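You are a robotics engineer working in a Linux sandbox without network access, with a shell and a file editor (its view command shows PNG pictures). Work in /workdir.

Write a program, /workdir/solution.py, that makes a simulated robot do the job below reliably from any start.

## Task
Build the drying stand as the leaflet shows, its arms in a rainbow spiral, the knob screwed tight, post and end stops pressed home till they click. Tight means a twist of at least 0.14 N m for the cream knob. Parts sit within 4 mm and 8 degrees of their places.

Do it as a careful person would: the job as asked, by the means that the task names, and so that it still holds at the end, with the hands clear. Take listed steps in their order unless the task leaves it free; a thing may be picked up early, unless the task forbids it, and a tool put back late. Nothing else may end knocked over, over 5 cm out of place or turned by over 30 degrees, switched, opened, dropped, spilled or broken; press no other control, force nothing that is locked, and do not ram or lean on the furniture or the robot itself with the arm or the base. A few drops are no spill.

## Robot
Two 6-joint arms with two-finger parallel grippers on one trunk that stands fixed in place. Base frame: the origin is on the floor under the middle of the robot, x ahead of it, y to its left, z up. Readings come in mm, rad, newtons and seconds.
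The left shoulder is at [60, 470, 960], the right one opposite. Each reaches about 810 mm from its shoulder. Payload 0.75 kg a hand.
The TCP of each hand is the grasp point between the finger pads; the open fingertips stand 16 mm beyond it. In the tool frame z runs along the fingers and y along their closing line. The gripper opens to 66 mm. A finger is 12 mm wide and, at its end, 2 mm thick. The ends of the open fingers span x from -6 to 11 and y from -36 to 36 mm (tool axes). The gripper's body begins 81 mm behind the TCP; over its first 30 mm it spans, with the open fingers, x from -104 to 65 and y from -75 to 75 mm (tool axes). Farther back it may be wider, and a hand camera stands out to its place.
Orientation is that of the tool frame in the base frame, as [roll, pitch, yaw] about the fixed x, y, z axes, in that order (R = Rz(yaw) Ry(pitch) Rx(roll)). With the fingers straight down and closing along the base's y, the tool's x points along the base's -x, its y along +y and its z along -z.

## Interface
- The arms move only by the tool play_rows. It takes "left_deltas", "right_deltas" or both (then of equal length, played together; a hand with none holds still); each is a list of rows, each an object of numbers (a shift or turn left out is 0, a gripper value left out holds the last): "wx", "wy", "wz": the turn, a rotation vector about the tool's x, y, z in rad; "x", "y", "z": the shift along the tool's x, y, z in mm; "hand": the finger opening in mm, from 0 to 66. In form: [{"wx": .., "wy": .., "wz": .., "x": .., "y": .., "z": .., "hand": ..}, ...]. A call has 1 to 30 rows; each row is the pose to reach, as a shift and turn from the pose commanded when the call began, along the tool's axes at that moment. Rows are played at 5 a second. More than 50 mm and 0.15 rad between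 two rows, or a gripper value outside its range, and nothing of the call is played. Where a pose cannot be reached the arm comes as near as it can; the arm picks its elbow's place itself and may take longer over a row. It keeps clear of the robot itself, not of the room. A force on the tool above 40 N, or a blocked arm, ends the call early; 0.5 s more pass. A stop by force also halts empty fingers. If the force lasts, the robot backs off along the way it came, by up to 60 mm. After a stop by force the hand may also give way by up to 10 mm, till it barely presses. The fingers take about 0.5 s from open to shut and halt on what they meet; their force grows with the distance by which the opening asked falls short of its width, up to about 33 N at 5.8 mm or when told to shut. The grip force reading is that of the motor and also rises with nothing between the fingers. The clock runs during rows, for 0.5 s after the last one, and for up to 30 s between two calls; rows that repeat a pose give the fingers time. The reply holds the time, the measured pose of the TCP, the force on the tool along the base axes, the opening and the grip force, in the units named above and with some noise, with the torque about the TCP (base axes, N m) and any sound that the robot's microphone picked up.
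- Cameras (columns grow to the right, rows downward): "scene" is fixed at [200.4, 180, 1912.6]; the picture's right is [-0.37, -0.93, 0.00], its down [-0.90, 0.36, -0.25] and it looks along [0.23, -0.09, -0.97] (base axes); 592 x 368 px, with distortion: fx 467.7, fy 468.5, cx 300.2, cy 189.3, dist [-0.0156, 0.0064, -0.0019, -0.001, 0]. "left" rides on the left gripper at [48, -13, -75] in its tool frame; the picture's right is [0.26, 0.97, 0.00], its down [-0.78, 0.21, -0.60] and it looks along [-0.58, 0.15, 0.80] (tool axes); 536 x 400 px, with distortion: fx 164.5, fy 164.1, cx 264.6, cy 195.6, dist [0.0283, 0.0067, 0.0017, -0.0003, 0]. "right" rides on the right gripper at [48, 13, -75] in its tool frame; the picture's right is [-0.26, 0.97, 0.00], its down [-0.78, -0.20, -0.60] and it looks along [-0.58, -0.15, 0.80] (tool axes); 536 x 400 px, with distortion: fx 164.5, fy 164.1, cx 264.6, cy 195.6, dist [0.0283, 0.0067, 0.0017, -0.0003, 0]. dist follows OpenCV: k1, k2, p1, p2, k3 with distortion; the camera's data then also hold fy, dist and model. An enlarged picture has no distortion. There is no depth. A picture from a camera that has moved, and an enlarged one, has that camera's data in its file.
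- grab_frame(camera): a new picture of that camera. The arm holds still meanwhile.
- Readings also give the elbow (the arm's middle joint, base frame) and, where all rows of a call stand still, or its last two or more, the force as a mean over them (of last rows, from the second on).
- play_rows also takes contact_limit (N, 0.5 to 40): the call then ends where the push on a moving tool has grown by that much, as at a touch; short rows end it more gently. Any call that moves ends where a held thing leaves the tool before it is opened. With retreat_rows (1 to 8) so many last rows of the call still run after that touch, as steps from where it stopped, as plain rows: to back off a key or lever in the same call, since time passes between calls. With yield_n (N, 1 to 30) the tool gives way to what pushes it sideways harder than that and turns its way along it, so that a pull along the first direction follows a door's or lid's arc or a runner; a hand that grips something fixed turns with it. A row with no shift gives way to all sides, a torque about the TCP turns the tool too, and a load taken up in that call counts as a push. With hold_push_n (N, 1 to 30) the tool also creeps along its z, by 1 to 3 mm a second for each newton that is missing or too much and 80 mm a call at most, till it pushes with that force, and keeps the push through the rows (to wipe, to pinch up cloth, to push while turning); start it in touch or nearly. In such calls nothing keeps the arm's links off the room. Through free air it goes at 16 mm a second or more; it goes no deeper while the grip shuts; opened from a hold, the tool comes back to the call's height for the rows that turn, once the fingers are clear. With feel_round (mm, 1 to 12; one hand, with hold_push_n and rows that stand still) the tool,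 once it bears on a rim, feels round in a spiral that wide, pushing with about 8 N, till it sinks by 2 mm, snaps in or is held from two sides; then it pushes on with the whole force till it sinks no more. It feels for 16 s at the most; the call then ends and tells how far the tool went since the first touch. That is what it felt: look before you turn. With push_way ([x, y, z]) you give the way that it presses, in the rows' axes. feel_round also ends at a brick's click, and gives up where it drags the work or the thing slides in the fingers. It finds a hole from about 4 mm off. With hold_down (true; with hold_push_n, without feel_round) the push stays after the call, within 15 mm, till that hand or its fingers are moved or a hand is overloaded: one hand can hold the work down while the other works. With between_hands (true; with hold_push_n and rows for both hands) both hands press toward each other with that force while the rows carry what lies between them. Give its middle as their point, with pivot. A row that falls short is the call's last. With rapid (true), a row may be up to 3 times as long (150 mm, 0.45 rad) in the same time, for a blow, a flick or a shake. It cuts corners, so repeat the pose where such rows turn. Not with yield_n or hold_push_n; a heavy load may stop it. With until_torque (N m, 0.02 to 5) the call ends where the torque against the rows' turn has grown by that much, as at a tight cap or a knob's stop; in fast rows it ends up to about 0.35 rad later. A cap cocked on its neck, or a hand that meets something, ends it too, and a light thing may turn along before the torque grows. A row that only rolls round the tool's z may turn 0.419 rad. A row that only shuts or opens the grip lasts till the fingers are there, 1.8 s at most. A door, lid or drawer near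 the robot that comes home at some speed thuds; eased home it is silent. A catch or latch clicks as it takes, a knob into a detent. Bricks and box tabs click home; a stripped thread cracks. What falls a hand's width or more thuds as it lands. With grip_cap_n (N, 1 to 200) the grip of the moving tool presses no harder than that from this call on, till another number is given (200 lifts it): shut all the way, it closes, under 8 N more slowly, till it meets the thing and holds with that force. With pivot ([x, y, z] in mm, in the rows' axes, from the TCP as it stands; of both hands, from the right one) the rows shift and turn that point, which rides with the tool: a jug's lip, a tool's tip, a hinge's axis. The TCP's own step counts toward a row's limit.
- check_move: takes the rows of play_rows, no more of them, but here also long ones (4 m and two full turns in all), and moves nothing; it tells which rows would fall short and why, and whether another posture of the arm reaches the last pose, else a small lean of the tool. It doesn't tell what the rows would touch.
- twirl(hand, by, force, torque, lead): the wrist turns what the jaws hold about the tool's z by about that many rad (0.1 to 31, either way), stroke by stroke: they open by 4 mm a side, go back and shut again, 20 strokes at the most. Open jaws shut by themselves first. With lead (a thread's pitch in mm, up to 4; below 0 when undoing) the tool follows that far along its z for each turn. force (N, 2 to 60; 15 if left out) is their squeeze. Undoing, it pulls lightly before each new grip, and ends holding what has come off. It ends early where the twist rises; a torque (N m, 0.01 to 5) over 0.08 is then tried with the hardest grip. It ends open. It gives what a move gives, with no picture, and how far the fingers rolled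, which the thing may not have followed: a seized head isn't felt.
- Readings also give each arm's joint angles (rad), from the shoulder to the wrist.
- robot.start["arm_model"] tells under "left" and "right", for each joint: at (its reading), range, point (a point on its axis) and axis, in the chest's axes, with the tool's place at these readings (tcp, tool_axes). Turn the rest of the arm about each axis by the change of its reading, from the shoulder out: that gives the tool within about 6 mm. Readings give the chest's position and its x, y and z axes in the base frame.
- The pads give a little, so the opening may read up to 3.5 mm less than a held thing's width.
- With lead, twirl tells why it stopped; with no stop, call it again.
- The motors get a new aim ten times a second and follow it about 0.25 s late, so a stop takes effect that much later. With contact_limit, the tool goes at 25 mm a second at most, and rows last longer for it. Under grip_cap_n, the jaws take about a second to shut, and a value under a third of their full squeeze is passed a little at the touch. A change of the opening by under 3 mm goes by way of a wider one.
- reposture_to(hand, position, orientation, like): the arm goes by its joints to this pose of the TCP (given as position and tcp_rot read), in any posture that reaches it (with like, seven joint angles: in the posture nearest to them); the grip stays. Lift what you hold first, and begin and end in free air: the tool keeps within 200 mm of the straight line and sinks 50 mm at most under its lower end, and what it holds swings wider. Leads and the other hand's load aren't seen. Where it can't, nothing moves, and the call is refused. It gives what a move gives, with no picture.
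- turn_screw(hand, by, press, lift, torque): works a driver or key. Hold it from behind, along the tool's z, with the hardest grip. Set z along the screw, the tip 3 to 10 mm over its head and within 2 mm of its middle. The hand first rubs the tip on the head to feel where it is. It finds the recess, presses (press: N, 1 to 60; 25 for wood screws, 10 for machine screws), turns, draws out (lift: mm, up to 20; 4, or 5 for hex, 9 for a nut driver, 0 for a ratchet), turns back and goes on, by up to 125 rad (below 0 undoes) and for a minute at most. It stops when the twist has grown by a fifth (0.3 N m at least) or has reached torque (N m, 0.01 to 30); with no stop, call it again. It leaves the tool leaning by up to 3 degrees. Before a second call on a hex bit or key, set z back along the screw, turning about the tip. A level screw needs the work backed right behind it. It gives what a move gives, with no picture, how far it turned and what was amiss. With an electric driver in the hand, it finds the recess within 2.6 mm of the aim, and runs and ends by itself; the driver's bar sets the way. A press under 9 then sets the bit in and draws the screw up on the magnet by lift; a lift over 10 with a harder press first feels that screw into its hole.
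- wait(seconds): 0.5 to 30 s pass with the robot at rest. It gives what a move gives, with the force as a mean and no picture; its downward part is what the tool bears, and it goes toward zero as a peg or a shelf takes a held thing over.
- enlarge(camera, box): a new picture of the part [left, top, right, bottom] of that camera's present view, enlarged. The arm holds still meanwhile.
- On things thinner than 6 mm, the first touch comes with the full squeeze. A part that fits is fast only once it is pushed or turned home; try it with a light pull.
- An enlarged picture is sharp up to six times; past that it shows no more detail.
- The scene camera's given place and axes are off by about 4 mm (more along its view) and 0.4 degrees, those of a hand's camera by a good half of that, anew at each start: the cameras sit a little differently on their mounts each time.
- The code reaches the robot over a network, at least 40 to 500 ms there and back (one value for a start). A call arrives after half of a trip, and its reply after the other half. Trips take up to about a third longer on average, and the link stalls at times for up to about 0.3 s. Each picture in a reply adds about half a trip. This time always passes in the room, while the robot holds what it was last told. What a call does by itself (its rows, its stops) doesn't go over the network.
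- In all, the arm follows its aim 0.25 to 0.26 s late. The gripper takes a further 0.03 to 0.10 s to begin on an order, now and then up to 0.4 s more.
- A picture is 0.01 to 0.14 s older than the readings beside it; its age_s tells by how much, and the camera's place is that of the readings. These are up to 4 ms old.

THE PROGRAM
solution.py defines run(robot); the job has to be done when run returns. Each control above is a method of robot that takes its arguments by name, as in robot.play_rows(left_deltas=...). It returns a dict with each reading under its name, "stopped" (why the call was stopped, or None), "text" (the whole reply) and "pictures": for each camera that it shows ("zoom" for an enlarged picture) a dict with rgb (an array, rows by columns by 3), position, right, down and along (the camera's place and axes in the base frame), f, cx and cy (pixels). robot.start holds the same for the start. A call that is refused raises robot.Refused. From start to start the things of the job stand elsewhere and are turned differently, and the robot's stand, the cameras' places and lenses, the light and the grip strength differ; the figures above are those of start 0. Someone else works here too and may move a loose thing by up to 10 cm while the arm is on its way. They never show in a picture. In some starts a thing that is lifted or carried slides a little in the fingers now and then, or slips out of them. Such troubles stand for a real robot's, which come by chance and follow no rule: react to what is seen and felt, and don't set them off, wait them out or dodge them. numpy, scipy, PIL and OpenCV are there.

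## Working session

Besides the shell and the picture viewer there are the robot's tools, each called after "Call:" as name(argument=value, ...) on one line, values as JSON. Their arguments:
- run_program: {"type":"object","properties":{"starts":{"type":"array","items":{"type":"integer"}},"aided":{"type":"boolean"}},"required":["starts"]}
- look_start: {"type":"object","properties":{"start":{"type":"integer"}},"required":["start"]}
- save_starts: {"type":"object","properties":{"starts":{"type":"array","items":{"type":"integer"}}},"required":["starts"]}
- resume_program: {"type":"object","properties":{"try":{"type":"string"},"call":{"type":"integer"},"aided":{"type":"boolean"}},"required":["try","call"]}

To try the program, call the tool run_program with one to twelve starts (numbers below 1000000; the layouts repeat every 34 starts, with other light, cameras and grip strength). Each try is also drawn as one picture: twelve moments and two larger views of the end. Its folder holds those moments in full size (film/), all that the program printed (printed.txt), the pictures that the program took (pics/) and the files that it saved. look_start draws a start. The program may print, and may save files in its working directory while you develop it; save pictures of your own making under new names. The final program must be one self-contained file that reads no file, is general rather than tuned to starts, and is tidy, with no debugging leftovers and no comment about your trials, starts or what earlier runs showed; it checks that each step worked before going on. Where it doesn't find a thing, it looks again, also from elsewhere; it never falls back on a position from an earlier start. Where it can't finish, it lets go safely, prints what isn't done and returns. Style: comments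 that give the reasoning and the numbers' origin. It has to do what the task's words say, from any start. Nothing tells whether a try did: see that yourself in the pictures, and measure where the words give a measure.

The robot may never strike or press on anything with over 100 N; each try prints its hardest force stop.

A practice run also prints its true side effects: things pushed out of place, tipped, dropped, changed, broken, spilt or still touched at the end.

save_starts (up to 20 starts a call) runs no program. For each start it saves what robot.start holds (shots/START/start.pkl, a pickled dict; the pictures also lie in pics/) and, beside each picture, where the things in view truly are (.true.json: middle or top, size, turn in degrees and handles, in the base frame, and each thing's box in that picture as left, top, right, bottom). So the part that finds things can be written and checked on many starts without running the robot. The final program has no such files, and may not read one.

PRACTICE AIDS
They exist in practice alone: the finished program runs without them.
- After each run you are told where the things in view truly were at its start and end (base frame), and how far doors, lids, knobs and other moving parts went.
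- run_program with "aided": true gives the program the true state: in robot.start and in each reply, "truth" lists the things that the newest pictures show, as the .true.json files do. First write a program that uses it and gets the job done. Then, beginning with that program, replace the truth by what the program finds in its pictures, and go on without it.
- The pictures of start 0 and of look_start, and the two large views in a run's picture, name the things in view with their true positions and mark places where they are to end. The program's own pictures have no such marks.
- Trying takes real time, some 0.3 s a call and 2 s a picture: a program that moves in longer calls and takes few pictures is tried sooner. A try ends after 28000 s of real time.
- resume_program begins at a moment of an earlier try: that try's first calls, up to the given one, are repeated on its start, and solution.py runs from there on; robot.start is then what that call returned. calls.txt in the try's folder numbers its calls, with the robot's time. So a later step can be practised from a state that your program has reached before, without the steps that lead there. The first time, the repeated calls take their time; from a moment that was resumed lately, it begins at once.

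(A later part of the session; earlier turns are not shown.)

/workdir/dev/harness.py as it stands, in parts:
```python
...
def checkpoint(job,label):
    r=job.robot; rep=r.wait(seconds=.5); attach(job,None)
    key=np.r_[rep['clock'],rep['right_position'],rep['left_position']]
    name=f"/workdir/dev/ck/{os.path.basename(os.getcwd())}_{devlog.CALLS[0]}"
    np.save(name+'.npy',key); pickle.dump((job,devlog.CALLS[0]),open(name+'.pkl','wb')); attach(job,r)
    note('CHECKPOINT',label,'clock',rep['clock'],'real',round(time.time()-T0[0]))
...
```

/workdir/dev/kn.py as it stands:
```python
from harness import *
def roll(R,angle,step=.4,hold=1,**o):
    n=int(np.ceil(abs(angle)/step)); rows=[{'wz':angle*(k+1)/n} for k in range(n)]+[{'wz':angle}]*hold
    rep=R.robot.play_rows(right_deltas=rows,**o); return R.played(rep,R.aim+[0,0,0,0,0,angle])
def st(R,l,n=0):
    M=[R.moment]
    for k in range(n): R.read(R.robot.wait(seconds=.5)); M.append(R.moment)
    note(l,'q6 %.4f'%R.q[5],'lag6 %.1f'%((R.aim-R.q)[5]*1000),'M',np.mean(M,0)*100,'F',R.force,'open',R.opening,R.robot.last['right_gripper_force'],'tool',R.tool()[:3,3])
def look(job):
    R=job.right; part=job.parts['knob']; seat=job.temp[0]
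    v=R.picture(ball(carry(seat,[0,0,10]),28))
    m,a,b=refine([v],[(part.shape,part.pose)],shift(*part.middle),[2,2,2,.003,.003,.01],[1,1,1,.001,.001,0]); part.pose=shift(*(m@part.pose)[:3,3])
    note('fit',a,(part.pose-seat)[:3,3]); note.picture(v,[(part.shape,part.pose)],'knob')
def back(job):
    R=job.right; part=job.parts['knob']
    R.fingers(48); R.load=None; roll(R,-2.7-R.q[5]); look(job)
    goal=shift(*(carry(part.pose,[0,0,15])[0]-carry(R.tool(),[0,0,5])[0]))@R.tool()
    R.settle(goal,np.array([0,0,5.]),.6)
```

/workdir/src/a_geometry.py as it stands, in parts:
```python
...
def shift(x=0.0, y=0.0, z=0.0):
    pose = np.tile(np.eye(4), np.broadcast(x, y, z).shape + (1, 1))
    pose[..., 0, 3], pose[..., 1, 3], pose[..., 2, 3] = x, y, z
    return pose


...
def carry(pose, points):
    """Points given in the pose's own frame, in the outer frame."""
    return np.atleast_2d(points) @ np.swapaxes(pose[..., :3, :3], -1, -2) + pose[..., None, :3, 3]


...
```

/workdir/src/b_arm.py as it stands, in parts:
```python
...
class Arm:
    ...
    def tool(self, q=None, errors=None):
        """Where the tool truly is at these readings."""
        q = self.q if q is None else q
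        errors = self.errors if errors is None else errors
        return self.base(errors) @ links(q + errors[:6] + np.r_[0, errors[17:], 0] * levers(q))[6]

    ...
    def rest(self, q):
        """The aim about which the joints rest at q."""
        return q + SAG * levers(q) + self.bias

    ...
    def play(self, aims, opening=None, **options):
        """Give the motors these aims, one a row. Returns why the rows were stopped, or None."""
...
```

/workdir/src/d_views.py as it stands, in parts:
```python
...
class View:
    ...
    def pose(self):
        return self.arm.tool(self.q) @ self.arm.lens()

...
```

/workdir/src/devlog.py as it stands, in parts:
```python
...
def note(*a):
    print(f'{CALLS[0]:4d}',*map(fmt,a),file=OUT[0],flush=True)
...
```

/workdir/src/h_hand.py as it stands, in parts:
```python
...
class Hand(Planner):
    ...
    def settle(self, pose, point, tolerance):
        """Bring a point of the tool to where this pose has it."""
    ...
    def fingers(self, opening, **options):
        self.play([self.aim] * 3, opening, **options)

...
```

```bash
cd /workdir/dev; cat > script.py <<'EOF'
from kn import *
def push(R,F):
    R.play([R.rest(R.q)+R.lag(R.q,[0,0,-F],TIP)]*2)
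def script(job):
    P=job.parts; R=job.right; part=P['knob']
    for stroke in range(3):
        roll(R,2.5-R.q[5]); look(job)
        goal=shift(*(carry(part.pose,[0,0,15])[0]-carry(R.tool(),[0,0,5])[0]))@R.tool()
        R.settle(goal,np.array([0,0,5.]),.6)
        R.play([R.aim]*4,0,grip_cap_n=200); st(R,'shut')
        push(R,12); st(R,'push'); done=False
        for a in ([.025]*8 if stroke==0 else [])+[.4]*12:
            roll(R,-a,hold=1); st(R,f'  undo {a}')
            if 'snap' in R.said: done=True; break
        R.play([R.rest(R.q)]*2); R.fingers(48); look(job)
        if done: break
    note.checkpoint(job,'resnapped')
EOF
```

```text
(no output)
```

Call:
resume_program(try="039_start0", call=692)

```text
start 0: the program ran to its end; ended at 1074 s after 24 calls; force stops 0; side effects: none; picture: runs/040_start0/film.png
truly, at the start (base frame, mm): cream stand foot middle [545.0, 40.0, 756.0], turned -90.0 degrees; white drip dish middle [549.0, 419.0, 745.0], turned 91.0 degrees; white sleeve middle [566.0, 222.0, 766.0], turned -96.0 degrees; red stand arm middle [445.0, -230.0, 747.0], turned -90.0 degrees; orange stand arm middle [371.0, 400.0, 747.0], turned 90.0 degrees; yellow stand arm middle [510.0, -230.0, 747.0], turned -90.0 degrees; green stand arm middle [458.0, 178.0, 747.0], turned -179.0 degrees; blue stand arm middle [374.0, -164.0, 747.0], turned -86.0 degrees; purple stand arm middle [445.0, 310.0, 747.0], turned 90.0 degrees; steel collar middle [581.0, -85.0, 740.0], turned -52.0 degrees; steel post middle [380.0, 33.0, 755.0], turned 176.0 degrees; white end stop middle [585.0, -160.0, 746.0], turned -90.0 degrees; white end stop middle [585.0, -210.0, 746.0], turned -90.0 degrees; white end stop middle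 [585.0, -260.0, 746.0], turned -90.0 degrees; white end stop middle [645.0, -160.0, 746.0], turned -90.0 degrees; white end stop middle [645.0, -210.0, 746.0], turned -90.0 degrees
truly, at the end (base frame, mm): cream stand foot middle [467.0, -510.0, 750.0], turned -83.0 degrees; white drip dish middle [468.0, -511.0, 779.0], turned 13.0 degrees; white sleeve middle [468.0, -509.0, 803.0], turned 70.0 degrees; red stand arm middle [458.0, -456.0, 844.0], turned 100.0 degrees; orange stand arm middle [415.0, -492.0, 861.0], turned 161.0 degrees; yellow stand arm middle [426.0, -547.0, 880.0], turned -138.0 degrees; green stand arm middle [480.0, -564.0, 897.0], turned -77.0 degrees; blue stand arm middle [520.0, -526.0, 914.0], turned -17.0 degrees; purple stand arm middle [507.0, -472.0, 932.0], turned 44.0 degrees; steel collar middle [468.0, -510.0, 946.0], turned -112.0 degrees; white end stop middle [585.0, -160.0, 746.0], turned -90.0 degrees; white end stop middle [585.0, -210.0, 746.0], turned -90.0 degrees; white end stop middle [585.0, -260.0, 746.0], turned -90.0 degrees; white end stop middle [645.0, -160.0, 746.0], turned -90.0 degrees; white end stop middle [645.0, -210.0, 746.0], turned -90.0 degrees; white end stop middle [603.0, -297.0, 746.0], turned 123.0 degrees
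```

```bash
cd /workdir; cut -c1-150 runs/040_start0/log.txt | grep -v settle
```

```text
 692 RESUMED /workdir/dev/ck/039_start0_692.npy 0.30
 694 fit 0.81 [-2.3 -3.0 -0.9]
 700 shut q6 2.4995 lag6 2.0 M [4.0 5.0 -3.0] F [-1.9 0.1 -0.5] open 29.90 33.30 tool [466.1 -512.8 969.4]
 701 push q6 2.4998 lag6 1.0 M [14.0 4.0 5.0] F [0.3 0.3 11.6] open 29.90 33.40 tool [466.2 -513.1 969.1]
 702   undo 0.025 q6 2.4744 lag6 1.4 M [-4.0 11.0 -4.0] F [1.9 0.0 13.7] open 29.90 33.20 tool [466.3 -513.1 969.0]
 703   undo 0.025 q6 2.4569 lag6 -6.2 M [6.0 -2.0 -6.0] F [-1.9 0.7 11.1] open 29.90 32.80 tool [466.1 -513.4 969.0]
 704   undo 0.025 q6 2.4313 lag6 -5.5 M [-3.0 13.0 -8.0] F [0.2 1.4 13.4] open 29.90 33.00 tool [466.3 -513.5 968.9]
 705   undo 0.025 q6 2.4048 lag6 -4.0 M [-19.0 -26.0 -19.0] F [-0.6 1.1 13.3] open 29.90 33.00 tool [466.2 -513.7 969.0]
 706   undo 0.025 q6 2.3808 lag6 -5.0 M [-13.0 13.0 -20.0] F [2.2 0.1 14.6] open 29.90 33.50 tool [466.3 -513.9 968.9]
 707   undo 0.025 q6 2.3602 lag6 -9.4 M [-21.0 -5.0 -27.0] F [0.1 1.1 11.0] open 29.90 33.30 tool [466.1 -513.9 968.9]
 708   undo 0.025 q6 2.3346 lag6 -8.8 M [-20.0 10.0 -29.0] F [2.2 0.8 13.9] open 29.90 32.60 tool [466.2 -513.9 969.0]
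 709   undo 0.025 q6 2.3099 lag6 -9.2 M [-32.0 -26.0 -30.0] F [-1.7 1.1 11.9] open 29.90 32.90 tool [466.1 -513.9 968.9]
 710   undo 0.4 q6 1.9177 lag6 -16.9 M [-15.0 -16.0 -32.0] F [1.2 1.3 12.5] open 29.90 32.80 tool [466.6 -514.3 968.9]
 711   undo 0.4 q6 1.5125 lag6 -11.7 M [-7.0 -22.0 -33.0] F [0.4 0.8 12.6] open 29.90 33.30 tool [466.9 -514.2 968.9]
 712 REPLY play_rows None ['heard: snap']
 712   undo 0.4 q6 1.1057 lag6 -4.9 M [-6.0 -17.0 -4.0] F [0.4 1.2 11.4] open 29.90 33.30 tool [467.1 -513.9 969.1]
 715 fit 0.81 [-2.2 -2.8 -0.5]
 716 CHECKPOINT resnapped clock 1074.40 real 115
 716 END real 115 clock 1074.40
```

```bash
cd /workdir/dev; cat > script.py <<'EOF'
from kn import *
def push(R,F):
    R.play([R.rest(R.q)+R.lag(R.q,[0,0,-F],TIP)]*2)
def script(job):
    P=job.parts; R=job.right; part=P['knob']
    roll(R,-1.0); look(job)
    goal=shift(*(carry(part.pose,[0,0,15])[0]-carry(R.tool(),[0,0,5])[0]))@R.tool()
    R.settle(goal,np.array([0,0,5.]),.6)
    R.play([R.aim]*4,0,grip_cap_n=200); st(R,'shut')
    push(R,2); st(R,'push'); q0=R.q[5]; a=.06
    for k in range(60):
        roll(R,a,hold=1); pop='pop' in R.said; st(R,f'  {R.q[5]-q0:.3f}')
        if R.moment[2]>.2: a=.015
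        if pop or R.moment[2]>.5: break
    for k in range(14):
        roll(R,.03,hold=1); st(R,f'  {R.q[5]-q0:.3f}')
        if R.moment[2]>.5: break
EOF
```

```text
(no output)
```

Call:
resume_program(try="040_start0", call=24)

```text
start 0: the program ran to its end; ended at 24 s after 1 calls; force stops 0; side effects: none; picture: runs/041_start0/film.png
truly, at the start (base frame, mm): cream stand foot middle [545.0, 40.0, 756.0], turned -90.0 degrees; white drip dish middle [549.0, 419.0, 745.0], turned 91.0 degrees; white sleeve middle [566.0, 222.0, 766.0], turned -96.0 degrees; red stand arm middle [445.0, -230.0, 747.0], turned -90.0 degrees; orange stand arm middle [371.0, 400.0, 747.0], turned 90.0 degrees; yellow stand arm middle [510.0, -230.0, 747.0], turned -90.0 degrees; green stand arm middle [458.0, 178.0, 747.0], turned -179.0 degrees; blue stand arm middle [374.0, -164.0, 747.0], turned -86.0 degrees; purple stand arm middle [445.0, 310.0, 747.0], turned 90.0 degrees; steel collar middle [581.0, -85.0, 740.0], turned -52.0 degrees; steel post middle [380.0, 33.0, 755.0], turned 176.0 degrees; white end stop middle [585.0, -160.0, 746.0], turned -90.0 degrees; white end stop middle [585.0, -210.0, 746.0], turned -90.0 degrees; white end stop middle [585.0, -260.0, 746.0], turned -90.0 degrees; white end stop middle [645.0, -160.0, 746.0], turned -90.0 degrees; white end stop middle [645.0, -210.0, 746.0], turned -90.0 degrees
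truly, at the end (base frame, mm): cream stand foot middle [545.0, 40.0, 756.0], turned -90.0 degrees; white drip dish middle [549.0, 419.0, 745.0], turned 91.0 degrees; white sleeve middle [566.0, 222.0, 766.0], turned -96.0 degrees; red stand arm middle [445.0, -230.0, 747.0], turned -90.0 degrees; orange stand arm middle [371.0, 400.0, 747.0], turned 90.0 degrees; yellow stand arm middle [510.0, -230.0, 747.0], turned -90.0 degrees; green stand arm middle [458.0, 178.0, 747.0], turned -179.0 degrees; blue stand arm middle [374.0, -164.0, 747.0], turned -86.0 degrees; purple stand arm middle [445.0, 310.0, 747.0], turned 90.0 degrees; steel collar middle [581.0, -85.0, 740.0], turned -52.0 degrees; steel post middle [380.0, 33.0, 755.0], turned 176.0 degrees; white end stop middle [585.0, -160.0, 746.0], turned -90.0 degrees; white end stop middle [585.0, -210.0, 746.0], turned -90.0 degrees; white end stop middle [585.0, -260.0, 746.0], turned -90.0 degrees; white end stop middle [645.0, -160.0, 746.0], turned -90.0 degrees; white end stop middle [645.0, -210.0, 746.0], turned -90.0 degrees
EXC AttributeError("'Job' object has no attribute 'temp'")
```

Call:
resume_program(try="040_start0", call=716)

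```text
start 0: the program ran to its end; ended at 1101 s after 26 calls; force stops 0; side effects: stand knob is still touched; picture: runs/042_start0/film.png
truly, at the start (base frame, mm): cream stand foot middle [545.0, 40.0, 756.0], turned -90.0 degrees; white drip dish middle [549.0, 419.0, 745.0], turned 91.0 degrees; white sleeve middle [566.0, 222.0, 766.0], turned -96.0 degrees; red stand arm middle [445.0, -230.0, 747.0], turned -90.0 degrees; orange stand arm middle [371.0, 400.0, 747.0], turned 90.0 degrees; yellow stand arm middle [510.0, -230.0, 747.0], turned -90.0 degrees; green stand arm middle [458.0, 178.0, 747.0], turned -179.0 degrees; blue stand arm middle [374.0, -164.0, 747.0], turned -86.0 degrees; purple stand arm middle [445.0, 310.0, 747.0], turned 90.0 degrees; steel collar middle [581.0, -85.0, 740.0], turned -52.0 degrees; steel post middle [380.0, 33.0, 755.0], turned 176.0 degrees; white end stop middle [585.0, -160.0, 746.0], turned -90.0 degrees; white end stop middle [585.0, -210.0, 746.0], turned -90.0 degrees; white end stop middle [585.0, -260.0, 746.0], turned -90.0 degrees; white end stop middle [645.0, -160.0, 746.0], turned -90.0 degrees; white end stop middle [645.0, -210.0, 746.0], turned -90.0 degrees
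truly, at the end (base frame, mm): cream stand foot middle [467.0, -510.0, 750.0], turned -83.0 degrees; white drip dish middle [468.0, -511.0, 779.0], turned 13.0 degrees; white sleeve middle [468.0, -509.0, 803.0], turned 70.0 degrees; red stand arm middle [458.0, -456.0, 844.0], turned 100.0 degrees; orange stand arm middle [415.0, -492.0, 862.0], turned 161.0 degrees; yellow stand arm middle [426.0, -547.0, 879.0], turned -138.0 degrees; green stand arm middle [478.0, -564.0, 897.0], turned -79.0 degrees; blue stand arm middle [519.0, -529.0, 914.0], turned -19.0 degrees; purple stand arm middle [510.0, -474.0, 932.0], turned 40.0 degrees; steel collar middle [468.0, -510.0, 946.0], turned -116.0 degrees; white end stop middle [585.0, -160.0, 746.0], turned -90.0 degrees; white end stop middle [585.0, -210.0, 746.0], turned -90.0 degrees; white end stop middle [585.0, -260.0, 746.0], turned -90.0 degrees; white end stop middle [645.0, -160.0, 746.0], turned -90.0 degrees; white end stop middle [645.0, -210.0, 746.0], turned -90.0 degrees; white end stop middle [603.0, -297.0, 746.0], turned 123.0 degrees
```

```bash
cd /workdir; cut -c1-150 runs/042_start0/log.txt | grep -v settle
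```

```text
 716 RESUMED /workdir/dev/ck/040_start0_716.npy 0.20
 718 fit 0.83 [-1.8 -2.7 -0.8]
 726 shut q6 0.1032 lag6 3.8 M [-16.0 6.0 -3.0] F [2.8 0.2 -0.2] open 31.00 32.90 tool [465.1 -512.0 968.1]
 727 push q6 0.1032 lag6 1.3 M [-1.0 -21.0 -1.0] F [-1.7 0.6 -0.5] open 31.00 32.80 tool [465.0 -512.0 968.2]
 728 REPLY play_rows None ['heard: pop']
 728   0.054 q6 0.1577 lag6 6.8 M [14.0 -6.0 8.0] F [0.9 0.2 -0.2] open 31.00 32.90 tool [464.9 -511.8 968.2]
 729 REPLY play_rows None ['heard: snap']
 729   0.085 q6 0.1881 lag6 6.4 M [27.0 -3.0 9.0] F [0.8 -0.5 0.3] open 31.00 32.70 tool [465.0 -511.7 968.2]
 730   0.116 q6 0.2191 lag6 5.4 M [35.0 -3.0 13.0] F [1.0 -0.2 0.5] open 31.00 32.80 tool [465.0 -511.6 968.2]
 731   0.149 q6 0.2524 lag6 2.1 M [36.0 4.0 10.0] F [1.0 -0.7 2.3] open 31.00 32.40 tool [465.1 -511.5 968.2]
 732   0.174 q6 0.2773 lag6 7.2 M [31.0 0.0 8.0] F [0.6 -0.4 1.9] open 31.00 33.20 tool [465.2 -511.5 968.2]
 733   0.202 q6 0.3056 lag6 8.9 M [35.0 -12.0 10.0] F [0.9 0.4 1.2] open 31.00 33.30 tool [465.2 -511.4 968.2]
 734   0.231 q6 0.3343 lag6 10.2 M [35.0 -7.0 11.0] F [1.6 0.3 1.6] open 31.00 32.80 tool [465.2 -511.4 968.2]
 735   0.261 q6 0.3639 lag6 10.6 M [36.0 -15.0 8.0] F [-3.0 0.2 0.8] open 31.00 33.30 tool [465.2 -511.3 968.1]
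 736   0.290 q6 0.3934 lag6 11.1 M [40.0 -17.0 15.0] F [-1.9 0.5 0.1] open 31.00 33.30 tool [465.3 -511.3 968.1]
 737   0.321 q6 0.4238 lag6 10.7 M [37.0 -27.0 10.0] F [-1.4 -0.3 0.1] open 31.00 33.00 tool [465.2 -511.2 968.2]
 738   0.349 q6 0.4526 lag6 11.9 M [35.0 -25.0 12.0] F [0.5 0.1 0.9] open 31.00 32.80 tool [465.1 -511.2 968.1]
 739   0.381 q6 0.4842 lag6 10.3 M [40.0 -17.0 8.0] F [-1.2 0.1 0.5] open 31.00 33.60 tool [465.2 -511.1 968.0]
 740   0.409 q6 0.5118 lag6 12.7 M [40.0 -17.0 12.0] F [-1.7 0.0 0.0] open 31.00 32.90 tool [465.2 -511.1 968.0]
 741   0.438 q6 0.5411 lag6 13.4 M [17.0 -16.0 3.0] F [-2.1 0.4 0.2] open 30.60 32.40 tool [465.3 -511.1 968.0]
 742   0.474 q6 0.5775 lag6 7.0 M [26.0 -10.0 13.0] F [1.1 1.1 1.0] open 30.60 33.20 tool [465.3 -511.0 968.0]
 742 END real 139 clock 1100.50
```

```bash
cd /workdir/dev; cat >> kn.py <<'EOF'
def push(R,F,a=0,n=2,**o):
    g=R.rest(R.q)+R.lag(R.q,[0,0,-F],TIP); g[5]=R.aim[5]+a
    R.play([g]*n,**o)
EOF
cat > script.py <<'EOF'
from kn import *
def script(job):
    P=job.parts; R=job.right; part=P['knob']; part.pose=shift(*part.pose[:3,3])
    R.play([R.aim]*4,0,grip_cap_n=200); st(R,'shut')
    push(R,12); st(R,'push'); a=.15; tot=0
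    for k in range(70):
        if R.q[5]>2.6:
            R.play([R.rest(R.q)]*2); R.fingers(48); roll(R,-2.7-R.q[5]); look(job)
            goal=shift(*(carry(part.pose,[0,0,15])[0]-carry(R.tool(),[0,0,5])[0]))@R.tool()
            R.settle(goal,np.array([0,0,5.]),.6); R.fingers(0); push(R,12)
        q=R.q[5]; roll(R,a); tot+=R.q[5]-q; st(R,f'  {tot:.3f}')
        if R.moment[2]>.17: a=.02
        if R.moment[2]>.27 or 'pop' in R.said: break
    st(R,'held',3)
    note.checkpoint(job,'bare tight')
    for k in range(22):
        q=R.q[5]; roll(R,-.015); tot+=R.q[5]-q; st(R,f'  undo {tot:.3f}')
EOF
```

```text
(no output)
```

Call:
resume_program(try="037_start0", call=326)

```text
start 0: the program ran to its end; ended at 504 s after 30 calls; force stops 0; side effects: stand knob is still touched; picture: runs/043_start0/film.png
truly, at the start (base frame, mm): cream stand foot middle [545.0, 40.0, 756.0], turned -90.0 degrees; white drip dish middle [549.0, 419.0, 745.0], turned 91.0 degrees; white sleeve middle [566.0, 222.0, 766.0], turned -96.0 degrees; red stand arm middle [445.0, -230.0, 747.0], turned -90.0 degrees; orange stand arm middle [371.0, 400.0, 747.0], turned 90.0 degrees; yellow stand arm middle [510.0, -230.0, 747.0], turned -90.0 degrees; green stand arm middle [458.0, 178.0, 747.0], turned -179.0 degrees; blue stand arm middle [374.0, -164.0, 747.0], turned -86.0 degrees; purple stand arm middle [445.0, 310.0, 747.0], turned 90.0 degrees; steel collar middle [581.0, -85.0, 740.0], turned -52.0 degrees; steel post middle [380.0, 33.0, 755.0], turned 176.0 degrees; white end stop middle [585.0, -160.0, 746.0], turned -90.0 degrees; white end stop middle [585.0, -210.0, 746.0], turned -90.0 degrees; white end stop middle [585.0, -260.0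, 746.0], turned -90.0 degrees; white end stop middle [645.0, -160.0, 746.0], turned -90.0 degrees; white end stop middle [645.0, -210.0, 746.0], turned -90.0 degrees
truly, at the end (base frame, mm): cream stand foot middle [468.0, -509.0, 750.0], turned -82.0 degrees; white drip dish middle [549.0, 419.0, 745.0], turned 91.0 degrees; white sleeve middle [566.0, 222.0, 766.0], turned -96.0 degrees; red stand arm middle [413.0, -654.0, 741.0], turned 1.0 degrees; orange stand arm middle [371.0, 400.0, 747.0], turned 90.0 degrees; yellow stand arm middle [584.0, -608.0, 741.0], turned 60.0 degrees; green stand arm middle [458.0, 178.0, 747.0], turned -179.0 degrees; blue stand arm middle [374.0, -164.0, 747.0], turned -86.0 degrees; purple stand arm middle [445.0, 310.0, 747.0], turned 90.0 degrees; steel collar middle [581.0, -85.0, 740.0], turned -52.0 degrees; steel post middle [468.0, -509.0, 853.0], turned 105.0 degrees; white end stop middle [585.0, -160.0, 746.0], turned -90.0 degrees; white end stop middle [585.0, -210.0, 746.0], turned -90.0 degrees; white end stop middle [585.0, -260.0, 746.0], turned -90.0 degrees; white end stop middle [645.0, -160.0, 746.0], turned -90.0 degrees; white end stop middle [645.0, -210.0, 746.0], turned -90.0 degrees
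```

```bash
cd /workdir; cut -c1-130 runs/043_start0/log.txt | grep -v settle
```

```text
 326 RESUMED /workdir/dev/ck/037_start0_326.npy 0.30
 327 shut q6 0.7752 lag6 7.0 M [-4.0 21.0 -5.0] F [1.5 0.2 0.8] open 29.20 32.30 tool [463.9 -507.5 970.0]
 328 push q6 0.7749 lag6 7.3 M [7.0 -9.0 0.0] F [2.3 -0.5 3.0] open 29.20 32.60 tool [463.8 -507.6 969.8]
 329   0.138 q6 0.9130 lag6 19.2 M [-1.0 3.0 19.0] F [3.5 -0.4 5.6] open 29.20 32.30 tool [464.3 -507.0 969.3]
 330   0.154 q6 0.9294 lag6 22.8 M [-7.0 -6.0 30.0] F [-0.8 1.3 3.0] open 29.20 32.30 tool [464.3 -506.6 969.3]
 333 held q6 0.9324 lag6 19.8 M [-5.0 -8.2 24.5] F [0.4 0.7 4.0] open 28.80 32.30 tool [464.1 -506.1 969.0]
 334 CHECKPOINT bare tight clock 481.80 real 8
 335   undo 0.153 q6 0.9306 lag6 6.5 M [-3.0 -9.0 7.0] F [0.2 0.5 3.8] open 28.80 32.60 tool [464.1 -506.0 969.0]
 336   undo 0.141 q6 0.9189 lag6 3.3 M [3.0 -28.0 -5.0] F [-1.0 0.7 1.2] open 28.80 32.50 tool [463.8 -506.0 969.1]
 337   undo 0.125 q6 0.9025 lag6 4.7 M [5.0 -33.0 -7.0] F [-0.4 0.6 2.2] open 28.80 31.50 tool [463.7 -505.9 969.1]
 338   undo 0.109 q6 0.8868 lag6 5.4 M [8.0 7.0 -9.0] F [2.9 0.1 5.2] open 28.80 32.40 tool [463.7 -506.4 968.5]
 339   undo 0.096 q6 0.8740 lag6 3.1 M [8.0 -30.0 -7.0] F [-1.4 1.0 2.2] open 28.80 32.40 tool [463.4 -506.4 968.5]
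 340   undo 0.083 q6 0.8604 lag6 1.8 M [6.0 -31.0 -9.0] F [-2.0 1.6 0.7] open 28.80 32.60 tool [463.2 -506.4 968.6]
 341   undo 0.071 q6 0.8493 lag6 -2.2 M [12.0 11.0 -7.0] F [1.5 -0.6 4.5] open 28.80 32.00 tool [463.6 -506.6 968.6]
 342   undo 0.058 q6 0.8354 lag6 -3.3 M [3.0 -17.0 -7.0] F [-0.2 0.6 2.9] open 28.80 32.00 tool [463.4 -506.7 968.6]
 343   undo 0.042 q6 0.8194 lag6 -2.3 M [9.0 1.0 -6.0] F [0.4 0.7 2.5] open 28.80 32.60 tool [463.4 -506.7 968.7]
 344   undo 0.027 q6 0.8053 lag6 -3.1 M [7.0 -28.0 -9.0] F [-0.5 1.2 1.6] open 28.80 32.10 tool [463.2 -506.7 968.7]
 345   undo 0.016 q6 0.7934 lag6 -6.3 M [3.0 -12.0 -11.0] F [0.0 0.0 3.7] open 28.80 32.00 tool [463.3 -506.8 968.7]
 346   undo -0.004 q6 0.7735 lag6 -1.3 M [-1.0 -14.0 -11.0] F [-0.5 0.6 3.5] open 28.80 31.90 tool [463.2 -506.8 968.7]
 347   undo -0.022 q6 0.7562 lag6 1.0 M [-13.0 -3.0 -6.0] F [-0.6 0.6 4.6] open 28.80 32.50 tool [463.2 -506.7 968.7]
 348   undo -0.032 q6 0.7462 lag6 -4.1 M [1.0 14.0 -12.0] F [4.4 0.2 6.8] open 28.80 31.90 tool [463.5 -507.2 968.6]
 349   undo -0.048 q6 0.7294 lag6 -2.3 M [-18.0 -11.0 -9.0] F [-0.9 0.3 3.4] open 28.80 31.80 tool [463.2 -506.9 968.7]
 350   undo -0.062 q6 0.7158 lag6 -3.6 M [-16.0 23.0 -10.0] F [0.7 -0.1 3.7] open 28.80 32.30 tool [463.1 -506.9 968.7]
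 351   undo -0.076 q6 0.7015 lag6 -4.3 M [-21.0 29.0 -28.0] F [2.4 -0.2 5.7] open 28.80 32.90 tool [463.1 -506.8 968.7]
 352   undo -0.081 q6 0.6969 lag6 -14.7 M [-6.0 18.0 -23.0] F [1.8 0.7 6.6] open 28.80 31.90 tool [463.2 -507.0 968.6]
 353   undo -0.110 q6 0.6682 lag6 -1.1 M [-22.0 22.0 -25.0] F [3.0 0.6 6.4] open 28.80 31.60 tool [463.0 -506.8 968.6]
 354   undo -0.113 q6 0.6652 lag6 -13.1 M [-3.0 18.0 -25.0] F [1.8 1.1 6.8] open 28.80 31.70 tool [463.0 -507.0 968.6]
 355   undo -0.135 q6 0.6426 lag6 -5.5 M [-20.0 29.0 -27.0] F [3.1 -0.1 6.2] open 28.80 32.00 tool [462.8 -507.0 968.5]
 356   undo -0.156 q6 0.6224 lag6 -0.2 M [-23.0 25.0 -26.0] F [-0.3 0.1 7.0] open 28.80 31.30 tool [462.8 -507.2 968.5]
 356 END real 34 clock 503.50
```

```bash
cd /workdir/dev; cat > script.py <<'EOF'
from kn import *
def script(job):
    P=job.parts; R=job.right; part=P['knob']
    roll(R,-1.0); look(job)
    goal=shift(*(carry(part.pose,[0,0,15])[0]-carry(R.tool(),[0,0,5])[0]))@R.tool()
    R.settle(goal,np.array([0,0,5.]),.6)
    R.play([R.aim]*4,0,grip_cap_n=200); st(R,'shut')
    push(R,16); st(R,'push'); q0=R.q[5]; a=.08
    for k in range(70):
        roll(R,a,hold=1); pop='pop' in R.said; st(R,f'  {R.q[5]-q0:.3f}')
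        a=.08 if R.moment[2]<.16 else .015
        if pop or R.moment[2]>.28: break
    st(R,'held',3)
    note.checkpoint(job,'tight')
    for a in [.015]*5+[.1]*16:
        roll(R,-a,hold=1); st(R,f'  undo {R.q[5]-q0:.3f}')
EOF
```

```text
(no output)
```

Call:
resume_program(try="040_start0", call=716)

```text
start 0: the program ran to its end; ended at 1169 s after 102 calls; force stops 0; side effects: stand knob is still touched; picture: runs/044_start0/film.png
truly, at the start (base frame, mm): cream stand foot middle [545.0, 40.0, 756.0], turned -90.0 degrees; white drip dish middle [549.0, 419.0, 745.0], turned 91.0 degrees; white sleeve middle [566.0, 222.0, 766.0], turned -96.0 degrees; red stand arm middle [445.0, -230.0, 747.0], turned -90.0 degrees; orange stand arm middle [371.0, 400.0, 747.0], turned 90.0 degrees; yellow stand arm middle [510.0, -230.0, 747.0], turned -90.0 degrees; green stand arm middle [458.0, 178.0, 747.0], turned -179.0 degrees; blue stand arm middle [374.0, -164.0, 747.0], turned -86.0 degrees; purple stand arm middle [445.0, 310.0, 747.0], turned 90.0 degrees; steel collar middle [581.0, -85.0, 740.0], turned -52.0 degrees; steel post middle [380.0, 33.0, 755.0], turned 176.0 degrees; white end stop middle [585.0, -160.0, 746.0], turned -90.0 degrees; white end stop middle [585.0, -210.0, 746.0], turned -90.0 degrees; white end stop middle [585.0, -260.0, 746.0], turned -90.0 degrees; white end stop middle [645.0, -160.0, 746.0], turned -90.0 degrees; white end stop middle [645.0, -210.0, 746.0], turned -90.0 degrees
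truly, at the end (base frame, mm): cream stand foot middle [462.0, -512.0, 751.0], turned -79.0 degrees; white drip dish middle [462.0, -513.0, 780.0], turned 17.0 degrees; white sleeve middle [462.0, -512.0, 804.0], turned 74.0 degrees; red stand arm middle [448.0, -460.0, 845.0], turned 104.0 degrees; orange stand arm middle [408.0, -500.0, 863.0], turned 165.0 degrees; yellow stand arm middle [423.0, -554.0, 880.0], turned -134.0 degrees; green stand arm middle [478.0, -567.0, 897.0], turned -73.0 degrees; blue stand arm middle [515.0, -527.0, 915.0], turned -13.0 degrees; purple stand arm middle [499.0, -475.0, 934.0], turned 47.0 degrees; steel collar middle [461.0, -515.0, 946.0], turned -108.0 degrees; white end stop middle [585.0, -160.0, 746.0], turned -90.0 degrees; white end stop middle [585.0, -210.0, 746.0], turned -90.0 degrees; white end stop middle [585.0, -260.0, 746.0], turned -90.0 degrees; white end stop middle [645.0, -160.0, 746.0], turned -90.0 degrees; white end stop middle [645.0, -210.0, 746.0], turned -90.0 degrees; white end stop middle [603.0, -297.0, 746.0], turned 123.0 degrees
```

```bash
cd /workdir; cut -c1-110 runs/044_start0/log.txt | grep -v settle
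```

```text
 716 RESUMED /workdir/dev/ck/040_start0_716.npy 0.20
 718 fit 0.83 [-1.9 -2.7 -0.8]
 722 REPLY play_rows None ['heard: pop']
 722 shut q6 0.1092 lag6 -2.2 M [14.0 3.0 1.0] F [0.4 -0.6 -0.6] open 31.00 33.50 tool [466.1 -511.7 968.6]
 723 REPLY play_rows None ['heard: snap']
 723 push q6 0.1084 lag6 -1.4 M [16.0 -10.0 0.0] F [-0.6 0.8 14.2] open 31.00 33.20 tool [466.1 -512.0 968.2]
 724   0.067 q6 0.1756 lag6 11.3 M [15.0 6.0 9.0] F [1.3 -1.1 16.6] open 31.00 33.20 tool [466.2 -512.0 968.2]
 725   0.149 q6 0.2569 lag6 10.1 M [20.0 4.0 12.0] F [2.2 -0.6 17.6] open 31.00 33.10 tool [466.3 -511.9 968.1
 726   0.229 q6 0.3370 lag6 10.0 M [12.0 3.0 12.0] F [2.0 -1.2 17.0] open 31.00 33.30 tool [466.2 -511.9 968.1
 727   0.310 q6 0.4185 lag6 8.5 M [16.0 -10.0 10.0] F [-0.1 -0.4 14.8] open 31.00 33.10 tool [466.3 -512.0 968
 728   0.386 q6 0.4940 lag6 13.0 M [6.0 1.0 10.0] F [2.6 -1.3 16.6] open 31.00 32.80 tool [466.3 -512.0 968.0]
 729   0.466 q6 0.5740 lag6 13.0 M [7.0 -3.0 10.0] F [2.1 -0.7 17.0] open 31.00 33.20 tool [466.4 -512.0 967.9
 730   0.554 q6 0.6625 lag6 4.5 M [30.0 -14.0 9.0] F [1.1 -0.2 16.3] open 31.00 33.20 tool [466.3 -511.9 967.9
 731   0.627 q6 0.7355 lag6 11.5 M [6.0 -1.0 7.0] F [-1.1 0.3 17.1] open 31.00 33.40 tool [466.5 -511.9 967.8]
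 732   0.717 q6 0.8249 lag6 2.1 M [24.0 -19.0 9.0] F [-0.8 -0.9 15.4] open 31.00 32.80 tool [466.5 -511.9 967.
 733   0.794 q6 0.9023 lag6 4.7 M [25.0 -24.0 9.0] F [0.1 0.1 14.9] open 31.00 32.80 tool [466.5 -511.9 967.8]
 734   0.869 q6 0.9773 lag6 9.7 M [8.0 -17.0 7.0] F [-0.7 -0.4 16.2] open 31.00 33.00 tool [466.6 -511.8 967.8
 735   0.950 q6 1.0579 lag6 9.1 M [16.0 -28.0 11.0] F [-0.3 0.3 14.0] open 31.00 33.20 tool [466.6 -511.8 967.
 736   1.030 q6 1.1385 lag6 8.5 M [10.0 -40.0 11.0] F [-1.0 0.3 14.2] open 31.00 33.00 tool [466.7 -511.8 967.
 737   1.110 q6 1.2179 lag6 9.0 M [8.0 -35.0 8.0] F [-1.1 0.3 14.4] open 31.00 32.80 tool [466.7 -511.8 967.7]
 738   1.191 q6 1.2993 lag6 7.7 M [17.0 -31.0 9.0] F [-1.3 0.6 15.0] open 31.00 33.40 tool [466.8 -511.8 967.7
 739   1.265 q6 1.3737 lag6 13.3 M [-1.0 -24.0 7.0] F [0.7 0.2 14.2] open 31.00 32.80 tool [466.8 -511.8 967.7
 740   1.345 q6 1.4532 lag6 13.8 M [-6.0 -11.0 11.0] F [0.3 0.0 16.2] open 31.00 32.70 tool [466.8 -511.8 967.
 741   1.429 q6 1.5372 lag6 9.8 M [-1.0 -9.0 15.0] F [-0.6 -0.3 15.0] open 31.00 33.20 tool [466.8 -511.8 967.
 742   1.509 q6 1.6171 lag6 9.9 M [1.0 -4.0 6.0] F [3.2 -0.7 16.7] open 31.00 33.90 tool [466.8 -511.9 967.5]
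 743   1.586 q6 1.6945 lag6 12.5 M [-7.0 -4.0 13.0] F [0.1 0.2 15.1] open 31.00 32.90 tool [466.8 -511.8 967.6
 744   1.669 q6 1.7773 lag6 9.7 M [-5.0 -2.0 10.0] F [0.5 -0.8 16.2] open 31.00 32.70 tool [467.1 -511.8 967.4
 745   1.746 q6 1.8540 lag6 13.0 M [-3.0 4.0 7.0] F [1.3 -0.2 16.4] open 31.00 33.10 tool [467.2 -511.8 967.3]
 746   1.823 q6 1.9312 lag6 15.8 M [0.0 -3.0 10.0] F [0.4 -0.2 15.5] open 31.00 33.20 tool [467.2 -511.9 967.3
 747   1.908 q6 2.0163 lag6 10.7 M [-5.0 -9.0 11.0] F [-1.7 -0.3 15.0] open 31.00 32.50 tool [467.2 -511.9 967
 748   1.986 q6 2.0949 lag6 12.1 M [-1.0 -4.0 9.0] F [-0.5 -0.3 16.1] open 31.00 32.80 tool [467.3 -511.9 967.
 749   2.065 q6 2.1736 lag6 13.4 M [-6.0 -1.0 12.0] F [1.0 0.5 14.8] open 31.00 32.60 tool [467.3 -511.9 967.3
 750   2.148 q6 2.2566 lag6 10.4 M [3.0 -2.0 11.0] F [0.8 -0.4 15.0] open 31.00 33.30 tool [467.3 -511.9 967.2
 751   2.228 q6 2.3362 lag6 10.8 M [4.0 -8.0 10.0] F [-0.1 -0.3 14.0] open 31.00 32.80 tool [467.4 -512.0 967.
 752   2.310 q6 2.4186 lag6 8.4 M [5.0 5.0 10.0] F [2.3 -0.3 16.8] open 31.00 32.70 tool [467.3 -512.1 967.1]
 753   2.385 q6 2.4936 lag6 13.4 M [0.0 10.0 10.0] F [2.7 -1.1 17.0] open 31.00 32.70 tool [467.4 -512.1 967.1
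 754   2.469 q6 2.5774 lag6 9.6 M [3.0 10.0 9.0] F [2.2 0.1 17.5] open 31.00 32.80 tool [467.4 -512.1 967.0]
 755   2.547 q6 2.6557 lag6 11.3 M [7.0 11.0 14.0] F [1.5 -0.7 17.4] open 31.00 32.80 tool [467.5 -512.1 967.0
 756   2.627 q6 2.7356 lag6 11.4 M [8.0 7.0 11.0] F [2.0 -0.3 17.3] open 31.00 32.80 tool [467.2 -512.2 967.0]
 757   2.712 q6 2.8206 lag6 6.4 M [9.0 0.0 15.0] F [1.1 0.0 14.8] open 31.00 33.00 tool [467.2 -512.2 967.0]
 758   2.789 q6 2.8970 lag6 10.0 M [14.0 4.0 8.0] F [1.9 -1.4 15.6] open 31.00 33.20 tool [467.2 -512.2 967.0]
 759   2.869 q6 2.9770 lag6 10.0 M [12.0 7.0 11.0] F [2.5 -1.7 14.5] open 31.00 33.30 tool [467.2 -512.2 966.9
 760   2.942 q6 3.0509 lag6 16.1 M [14.0 -5.0 11.0] F [-0.1 -0.4 14.6] open 31.00 33.70 tool [467.3 -512.3 966
 761   2.942 q6 3.0509 lag6 96.1 M [14.0 4.0 7.0] F [1.0 0.3 15.4] open 31.00 32.80 tool [467.3 -512.3 966.9]
 762   2.945 q6 3.0536 lag6 173.4 M [-24.0 10.0 11.0] F [1.9 -0.3 14.7] open 31.00 33.50 tool [467.3 -512.5 96
 763   2.944 q6 3.0520 lag6 255.0 M [-20.0 16.0 10.0] F [3.3 1.1 16.7] open 31.00 33.20 tool [467.3 -512.5 966
 764   2.949 q6 3.0578 lag6 329.2 M [-23.0 14.0 12.0] F [3.0 0.5 16.9] open 31.00 33.00 tool [467.3 -512.6 966
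 765   2.948 q6 3.0560 lag6 411.0 M [-24.0 15.0 8.0] F [2.4 1.8 17.2] open 31.00 32.80 tool [467.3 -512.6 966.
 766   2.949 q6 3.0573 lag6 489.7 M [-31.0 14.0 14.0] F [3.8 1.6 16.9] open 31.00 32.80 tool [467.3 -512.7 966
 767   2.949 q6 3.0569 lag6 570.1 M [-37.0 -15.0 5.0] F [-1.1 2.5 14.3] open 31.00 32.60 tool [467.2 -512.8 96
 768   2.950 q6 3.0586 lag6 648.3 M [-32.0 11.0 13.0] F [2.2 1.8 16.1] open 31.00 32.90 tool [467.2 -512.9 966
 769   2.950 q6 3.0586 lag6 728.3 M [-34.0 10.0 6.0] F [3.1 2.5 16.1] open 31.00 32.90 tool [467.2 -512.9 966.
 770   2.951 q6 3.0596 lag6 807.4 M [-38.0 3.0 9.0] F [3.5 2.2 16.4] open 31.00 32.90 tool [467.2 -513.1 966.3
 771   2.951 q6 3.0598 lag6 887.2 M [-38.0 7.0 6.0] F [3.7 3.0 16.3] open 31.00 33.20 tool [467.2 -513.1 966.3
 772   2.950 q6 3.0587 lag6 968.3 M [-40.0 9.0 11.0] F [4.1 2.8 16.5] open 31.00 33.30 tool [467.3 -513.4 966.
 773   2.950 q6 3.0580 lag6 1048.9 M [-46.0 -19.0 8.0] F [1.4 5.1 15.5] open 31.00 33.40 tool [467.1 -513.4 96
 774   2.950 q6 3.0588 lag6 1128.2 M [-42.0 8.0 6.0] F [3.0 3.8 15.6] open 31.00 33.00 tool [467.2 -513.5 966.
 775   2.951 q6 3.0598 lag6 1207.2 M [-39.0 -7.0 5.0] F [1.4 5.5 14.3] open 31.00 33.00 tool [467.1 -513.6 965
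 776   2.952 q6 3.0609 lag6 1286.1 M [-44.0 8.0 -1.0] F [5.0 5.5 18.0] open 31.00 33.30 tool [467.1 -513.7 965
 777   2.952 q6 3.0605 lag6 1366.5 M [-34.0 6.0 9.0] F [5.4 5.4 16.8] open 31.00 33.10 tool [467.1 -513.8 965.
 778   2.951 q6 3.0598 lag6 1447.2 M [-50.0 -13.0 1.0] F [2.3 6.6 15.5] open 31.30 33.40 tool [467.2 -513.7 96
 779   2.950 q6 3.0584 lag6 1528.6 M [-43.0 -7.0 2.0] F [4.2 6.2 16.3] open 31.30 33.30 tool [467.1 -513.7 965
 780   2.952 q6 3.0603 lag6 1606.7 M [-42.0 9.0 9.0] F [6.1 6.0 16.4] open 31.30 32.90 tool [467.1 -513.8 965.
 781   2.951 q6 3.0594 lag6 1687.6 M [-45.0 -14.0 6.0] F [3.5 7.0 15.3] open 31.30 32.90 tool [467.0 -513.9 96
 782   2.950 q6 3.0584 lag6 1768.5 M [-46.0 -17.0 0.0] F [3.8 8.0 15.1] open 31.30 32.70 tool [467.0 -513.9 96
 783   2.952 q6 3.0608 lag6 1846.2 M [-49.0 -12.0 9.0] F [4.0 8.2 16.3] open 31.30 33.00 tool [466.9 -514.1 96
 784   2.950 q6 3.0587 lag6 1928.3 M [-45.0 -3.0 5.0] F [5.7 7.2 16.1] open 31.30 32.50 tool [466.5 -514.3 965
 785   2.951 q6 3.0594 lag6 2007.6 M [-45.0 -10.0 0.0] F [3.2 8.1 16.2] open 31.30 33.20 tool [466.4 -514.8 96
 786   2.950 q6 3.0586 lag6 2088.4 M [-47.0 -8.0 -1.0] F [6.6 7.3 17.0] open 31.30 33.30 tool [466.3 -514.9 96
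 787   2.951 q6 3.0591 lag6 2167.9 M [-42.0 -14.0 6.0] F [5.6 7.0 16.5] open 31.30 32.50 tool [466.3 -514.9 96
 788   2.950 q6 3.0583 lag6 2248.7 M [-44.0 0.0 4.0] F [6.2 8.3 18.7] open 31.30 33.80 tool [466.3 -515.5 965.
 789   2.952 q6 3.0604 lag6 2326.6 M [-38.0 -4.0 3.0] F [5.4 8.5 17.9] open 31.30 32.80 tool [466.2 -515.7 965
 790   2.951 q6 3.0595 lag6 2407.5 M [-38.0 -7.0 -2.0] F [4.9 9.0 17.2] open 31.70 32.80 tool [465.9 -516.5 96
 791   2.952 q6 3.0603 lag6 2486.7 M [-39.0 -8.0 -3.0] F [5.9 9.1 17.9] open 31.70 33.40 tool [466.0 -517.4 96
 792   2.948 q6 3.0568 lag6 2570.2 M [-36.0 -1.0 4.0] F [6.8 8.5 18.4] open 31.70 32.80 tool [465.4 -518.2 965
 793   2.948 q6 3.0565 lag6 2650.5 M [-36.0 -11.0 7.0] F [4.4 10.1 19.2] open 31.70 32.40 tool [465.3 -518.3 9
 796 held q6 3.0576 lag6 2649.4 M [-34.0 -9.5 6.2] F [3.8 9.8 19.0] open 31.70 33.10 tool [465.1 -518.6 965.5]
 797 CHECKPOINT tight clock 1148.30 real 510
 798   undo 2.950 q6 3.0584 lag6 2633.6 M [-22.0 8.0 -2.0] F [6.0 9.3 19.9] open 31.70 33.90 tool [465.3 -518.
 799   undo 2.924 q6 3.0322 lag6 2644.8 M [-26.0 -17.0 -4.0] F [2.8 9.6 18.3] open 31.70 33.10 tool [464.7 -51
 800   undo 2.909 q6 3.0175 lag6 2644.5 M [-22.0 7.0 -7.0] F [6.0 9.3 20.7] open 31.70 33.00 tool [464.9 -519.
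 801   undo 2.897 q6 3.0056 lag6 2641.4 M [-32.0 -8.0 -3.0] F [2.0 10.4 18.0] open 31.70 32.80 tool [464.3 -51
 802   undo 2.880 q6 2.9887 lag6 2643.3 M [-22.0 6.0 -2.0] F [5.5 9.6 20.2] open 31.70 32.70 tool [464.3 -519.
 803   undo 2.783 q6 2.8918 lag6 2640.2 M [-33.0 -8.0 -6.0] F [4.1 10.1 19.9] open 31.30 32.80 tool [464.1 -51
 804   undo 2.682 q6 2.7907 lag6 2641.3 M [-21.0 0.0 -5.0] F [4.1 8.5 20.8] open 31.30 33.00 tool [464.1 -519.
 805   undo 2.583 q6 2.6916 lag6 2640.4 M [-21.0 -5.0 -9.0] F [3.4 9.9 18.9] open 31.30 33.30 tool [463.8 -519
 806   undo 2.485 q6 2.5930 lag6 2639.0 M [-17.0 -5.0 -5.0] F [4.4 9.3 19.8] open 31.30 33.20 tool [463.6 -519
 807   undo 2.388 q6 2.4961 lag6 2635.9 M [-11.0 -1.0 -8.0] F [4.4 9.8 18.6] open 31.30 33.10 tool [463.4 -519
 808   undo 2.285 q6 2.3939 lag6 2638.1 M [-8.0 -2.0 -7.0] F [5.4 8.7 19.7] open 31.30 32.60 tool [463.2 -519.
 809   undo 2.179 q6 2.2872 lag6 2644.7 M [-13.0 -14.0 -4.0] F [2.9 9.8 17.6] open 31.30 33.20 tool [462.5 -51
 810   undo 2.083 q6 2.1913 lag6 2640.7 M [-13.0 -12.0 -10.0] F [3.0 10.1 19.6] open 31.00 32.80 tool [462.6 -
 811   undo 1.980 q6 2.0882 lag6 2643.8 M [-11.0 -11.0 -7.0] F [1.0 9.6 18.3] open 31.00 32.80 tool [462.3 -51
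 812   undo 1.881 q6 1.9898 lag6 2642.2 M [-6.0 6.0 -8.0] F [1.8 10.2 19.0] open 31.00 32.70 tool [462.1 -519.
 813   undo 1.786 q6 1.8948 lag6 2637.2 M [3.0 2.0 -7.0] F [2.1 10.4 17.9] open 31.00 32.70 tool [462.1 -519.3
 814   undo 1.687 q6 1.7958 lag6 2636.2 M [3.0 -5.0 -8.0] F [0.9 10.8 18.0] open 31.00 32.70 tool [461.8 -519.
 815   undo 1.589 q6 1.6975 lag6 2634.5 M [3.0 5.0 -4.0] F [1.1 9.3 17.5] open 31.00 32.50 tool [461.7 -519.2 
 816   undo 1.478 q6 1.5862 lag6 2645.8 M [-7.0 -1.0 -5.0] F [0.6 10.9 17.1] open 30.60 32.60 tool [461.3 -519
 817   undo 1.382 q6 1.4899 lag6 2642.1 M [3.0 17.0 -8.0] F [4.2 9.0 18.1] open 30.60 32.90 tool [461.3 -519.5
 818   undo 1.283 q6 1.3911 lag6 2640.9 M [-4.0 8.0 -7.0] F [3.2 9.7 18.2] open 30.60 32.30 tool [461.1 -519.5
 818 END real 672 clock 1169.40
```

```bash
cd /workdir/dev; cat >> kn.py <<'EOF'
def regrip(job,q6,cap=10,F=16):
    R=job.right; part=job.parts['knob']
    R.play([R.rest(R.q)]*2); R.fingers(48); roll(R,q6-R.q[5]); look(job); tr(job)
    goal=shift(*(carry(part.pose,[0,0,15])[0]-carry(R.tool(),[0,0,5])[0]))@R.tool()
    R.settle(goal,np.array([0,0,5.]),.6)
    R.play([R.aim]*6,0,grip_cap_n=cap); st(R,'shut')
    push(R,F); st(R,'push')
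def tr(job):
    t=job.robot.truth or []
    note('   truth',[(x['name'][:9],x['centre'][2],x['yaw'],x['tilt']) for x in t if any(k in x['name'] for k in('knob','collar','purple','post'))])
EOF
cat > script.py <<'EOF'
from kn import *
def script(job):
    P=job.parts; R=job.right; part=P['knob']; tot=0; end=False
    for stroke in range(3):
        regrip(job,-2.6)
        R.play([R.aim]*3,0,grip_cap_n=200); st(R,'firm')
        while R.q[5]<2.6 and not end:
            q=R.q[5]; roll(R,.4,.2,until_torque=.1); tot+=R.q[5]-q; st(R,f'  {tot:.3f}')
            end=bool(R.robot.last['stopped']) or R.moment[2]>.2
        if end: break
    note.checkpoint(job,'end')
    look(job); tr(job)
    push(R,16); st(R,'push')
    for k in range(14):
        q=R.q[5]; roll(R,.012); tot+=R.q[5]-q; st(R,f'  {tot:.3f}')
        if R.moment[2]>.27 or 'pop' in R.said: break
    st(R,'held',2)
    for a in [.012]*6+[.3]*5:
        q=R.q[5]; roll(R,-a); tot+=R.q[5]-q; st(R,f'  undo {tot:.3f}')
    look(job); tr(job)
EOF
```

```text
(no output)
```

Call:
resume_program(try="040_start0", call=716, aided=true)

```text
start 0: the program ran to its end; ended at 1120 s after 43 calls; force stops 0; side effects: stand collar is still touched; stand knob is still touched; picture: runs/045_start0/film.png
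truly, at the start (base frame, mm): cream stand foot middle [545.0, 40.0, 756.0], turned -90.0 degrees; white drip dish middle [549.0, 419.0, 745.0], turned 91.0 degrees; white sleeve middle [566.0, 222.0, 766.0], turned -96.0 degrees; red stand arm middle [445.0, -230.0, 747.0], turned -90.0 degrees; orange stand arm middle [371.0, 400.0, 747.0], turned 90.0 degrees; yellow stand arm middle [510.0, -230.0, 747.0], turned -90.0 degrees; green stand arm middle [458.0, 178.0, 747.0], turned -179.0 degrees; blue stand arm middle [374.0, -164.0, 747.0], turned -86.0 degrees; purple stand arm middle [445.0, 310.0, 747.0], turned 90.0 degrees; steel collar middle [581.0, -85.0, 740.0], turned -52.0 degrees; steel post middle [380.0, 33.0, 755.0], turned 176.0 degrees; white end stop middle [585.0, -160.0, 746.0], turned -90.0 degrees; white end stop middle [585.0, -210.0, 746.0], turned -90.0 degrees; white end stop middle [585.0, -260.0, 746.0], turned -90.0 degrees; white end stop middle [645.0, -160.0, 746.0], turned -90.0 degrees; white end stop middle [645.0, -210.0, 746.0], turned -90.0 degrees
truly, at the end (base frame, mm): cream stand foot middle [467.0, -510.0, 750.0], turned -83.0 degrees; white drip dish middle [468.0, -511.0, 779.0], turned 12.0 degrees; white sleeve middle [467.0, -510.0, 803.0], turned 69.0 degrees; red stand arm middle [460.0, -456.0, 844.0], turned 98.0 degrees; orange stand arm middle [416.0, -490.0, 862.0], turned 159.0 degrees; yellow stand arm middle [425.0, -545.0, 880.0], turned -141.0 degrees; green stand arm middle [477.0, -565.0, 897.0], turned -80.0 degrees; blue stand arm middle [520.0, -527.0, 915.0], turned -17.0 degrees; purple stand arm middle [507.0, -472.0, 933.0], turned 44.0 degrees; steel collar middle [467.0, -510.0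, 946.0], turned -98.0 degrees; white end stop middle [585.0, -160.0, 746.0], turned -90.0 degrees; white end stop middle [585.0, -210.0, 746.0], turned -90.0 degrees; white end stop middle [585.0, -260.0, 746.0], turned -90.0 degrees; white end stop middle [645.0, -160.0, 746.0], turned -90.0 degrees; white end stop middle [645.0, -210.0, 746.0], turned -90.0 degrees; white end stop middle [603.0, -297.0, 746.0], turned 123.0 degrees
```

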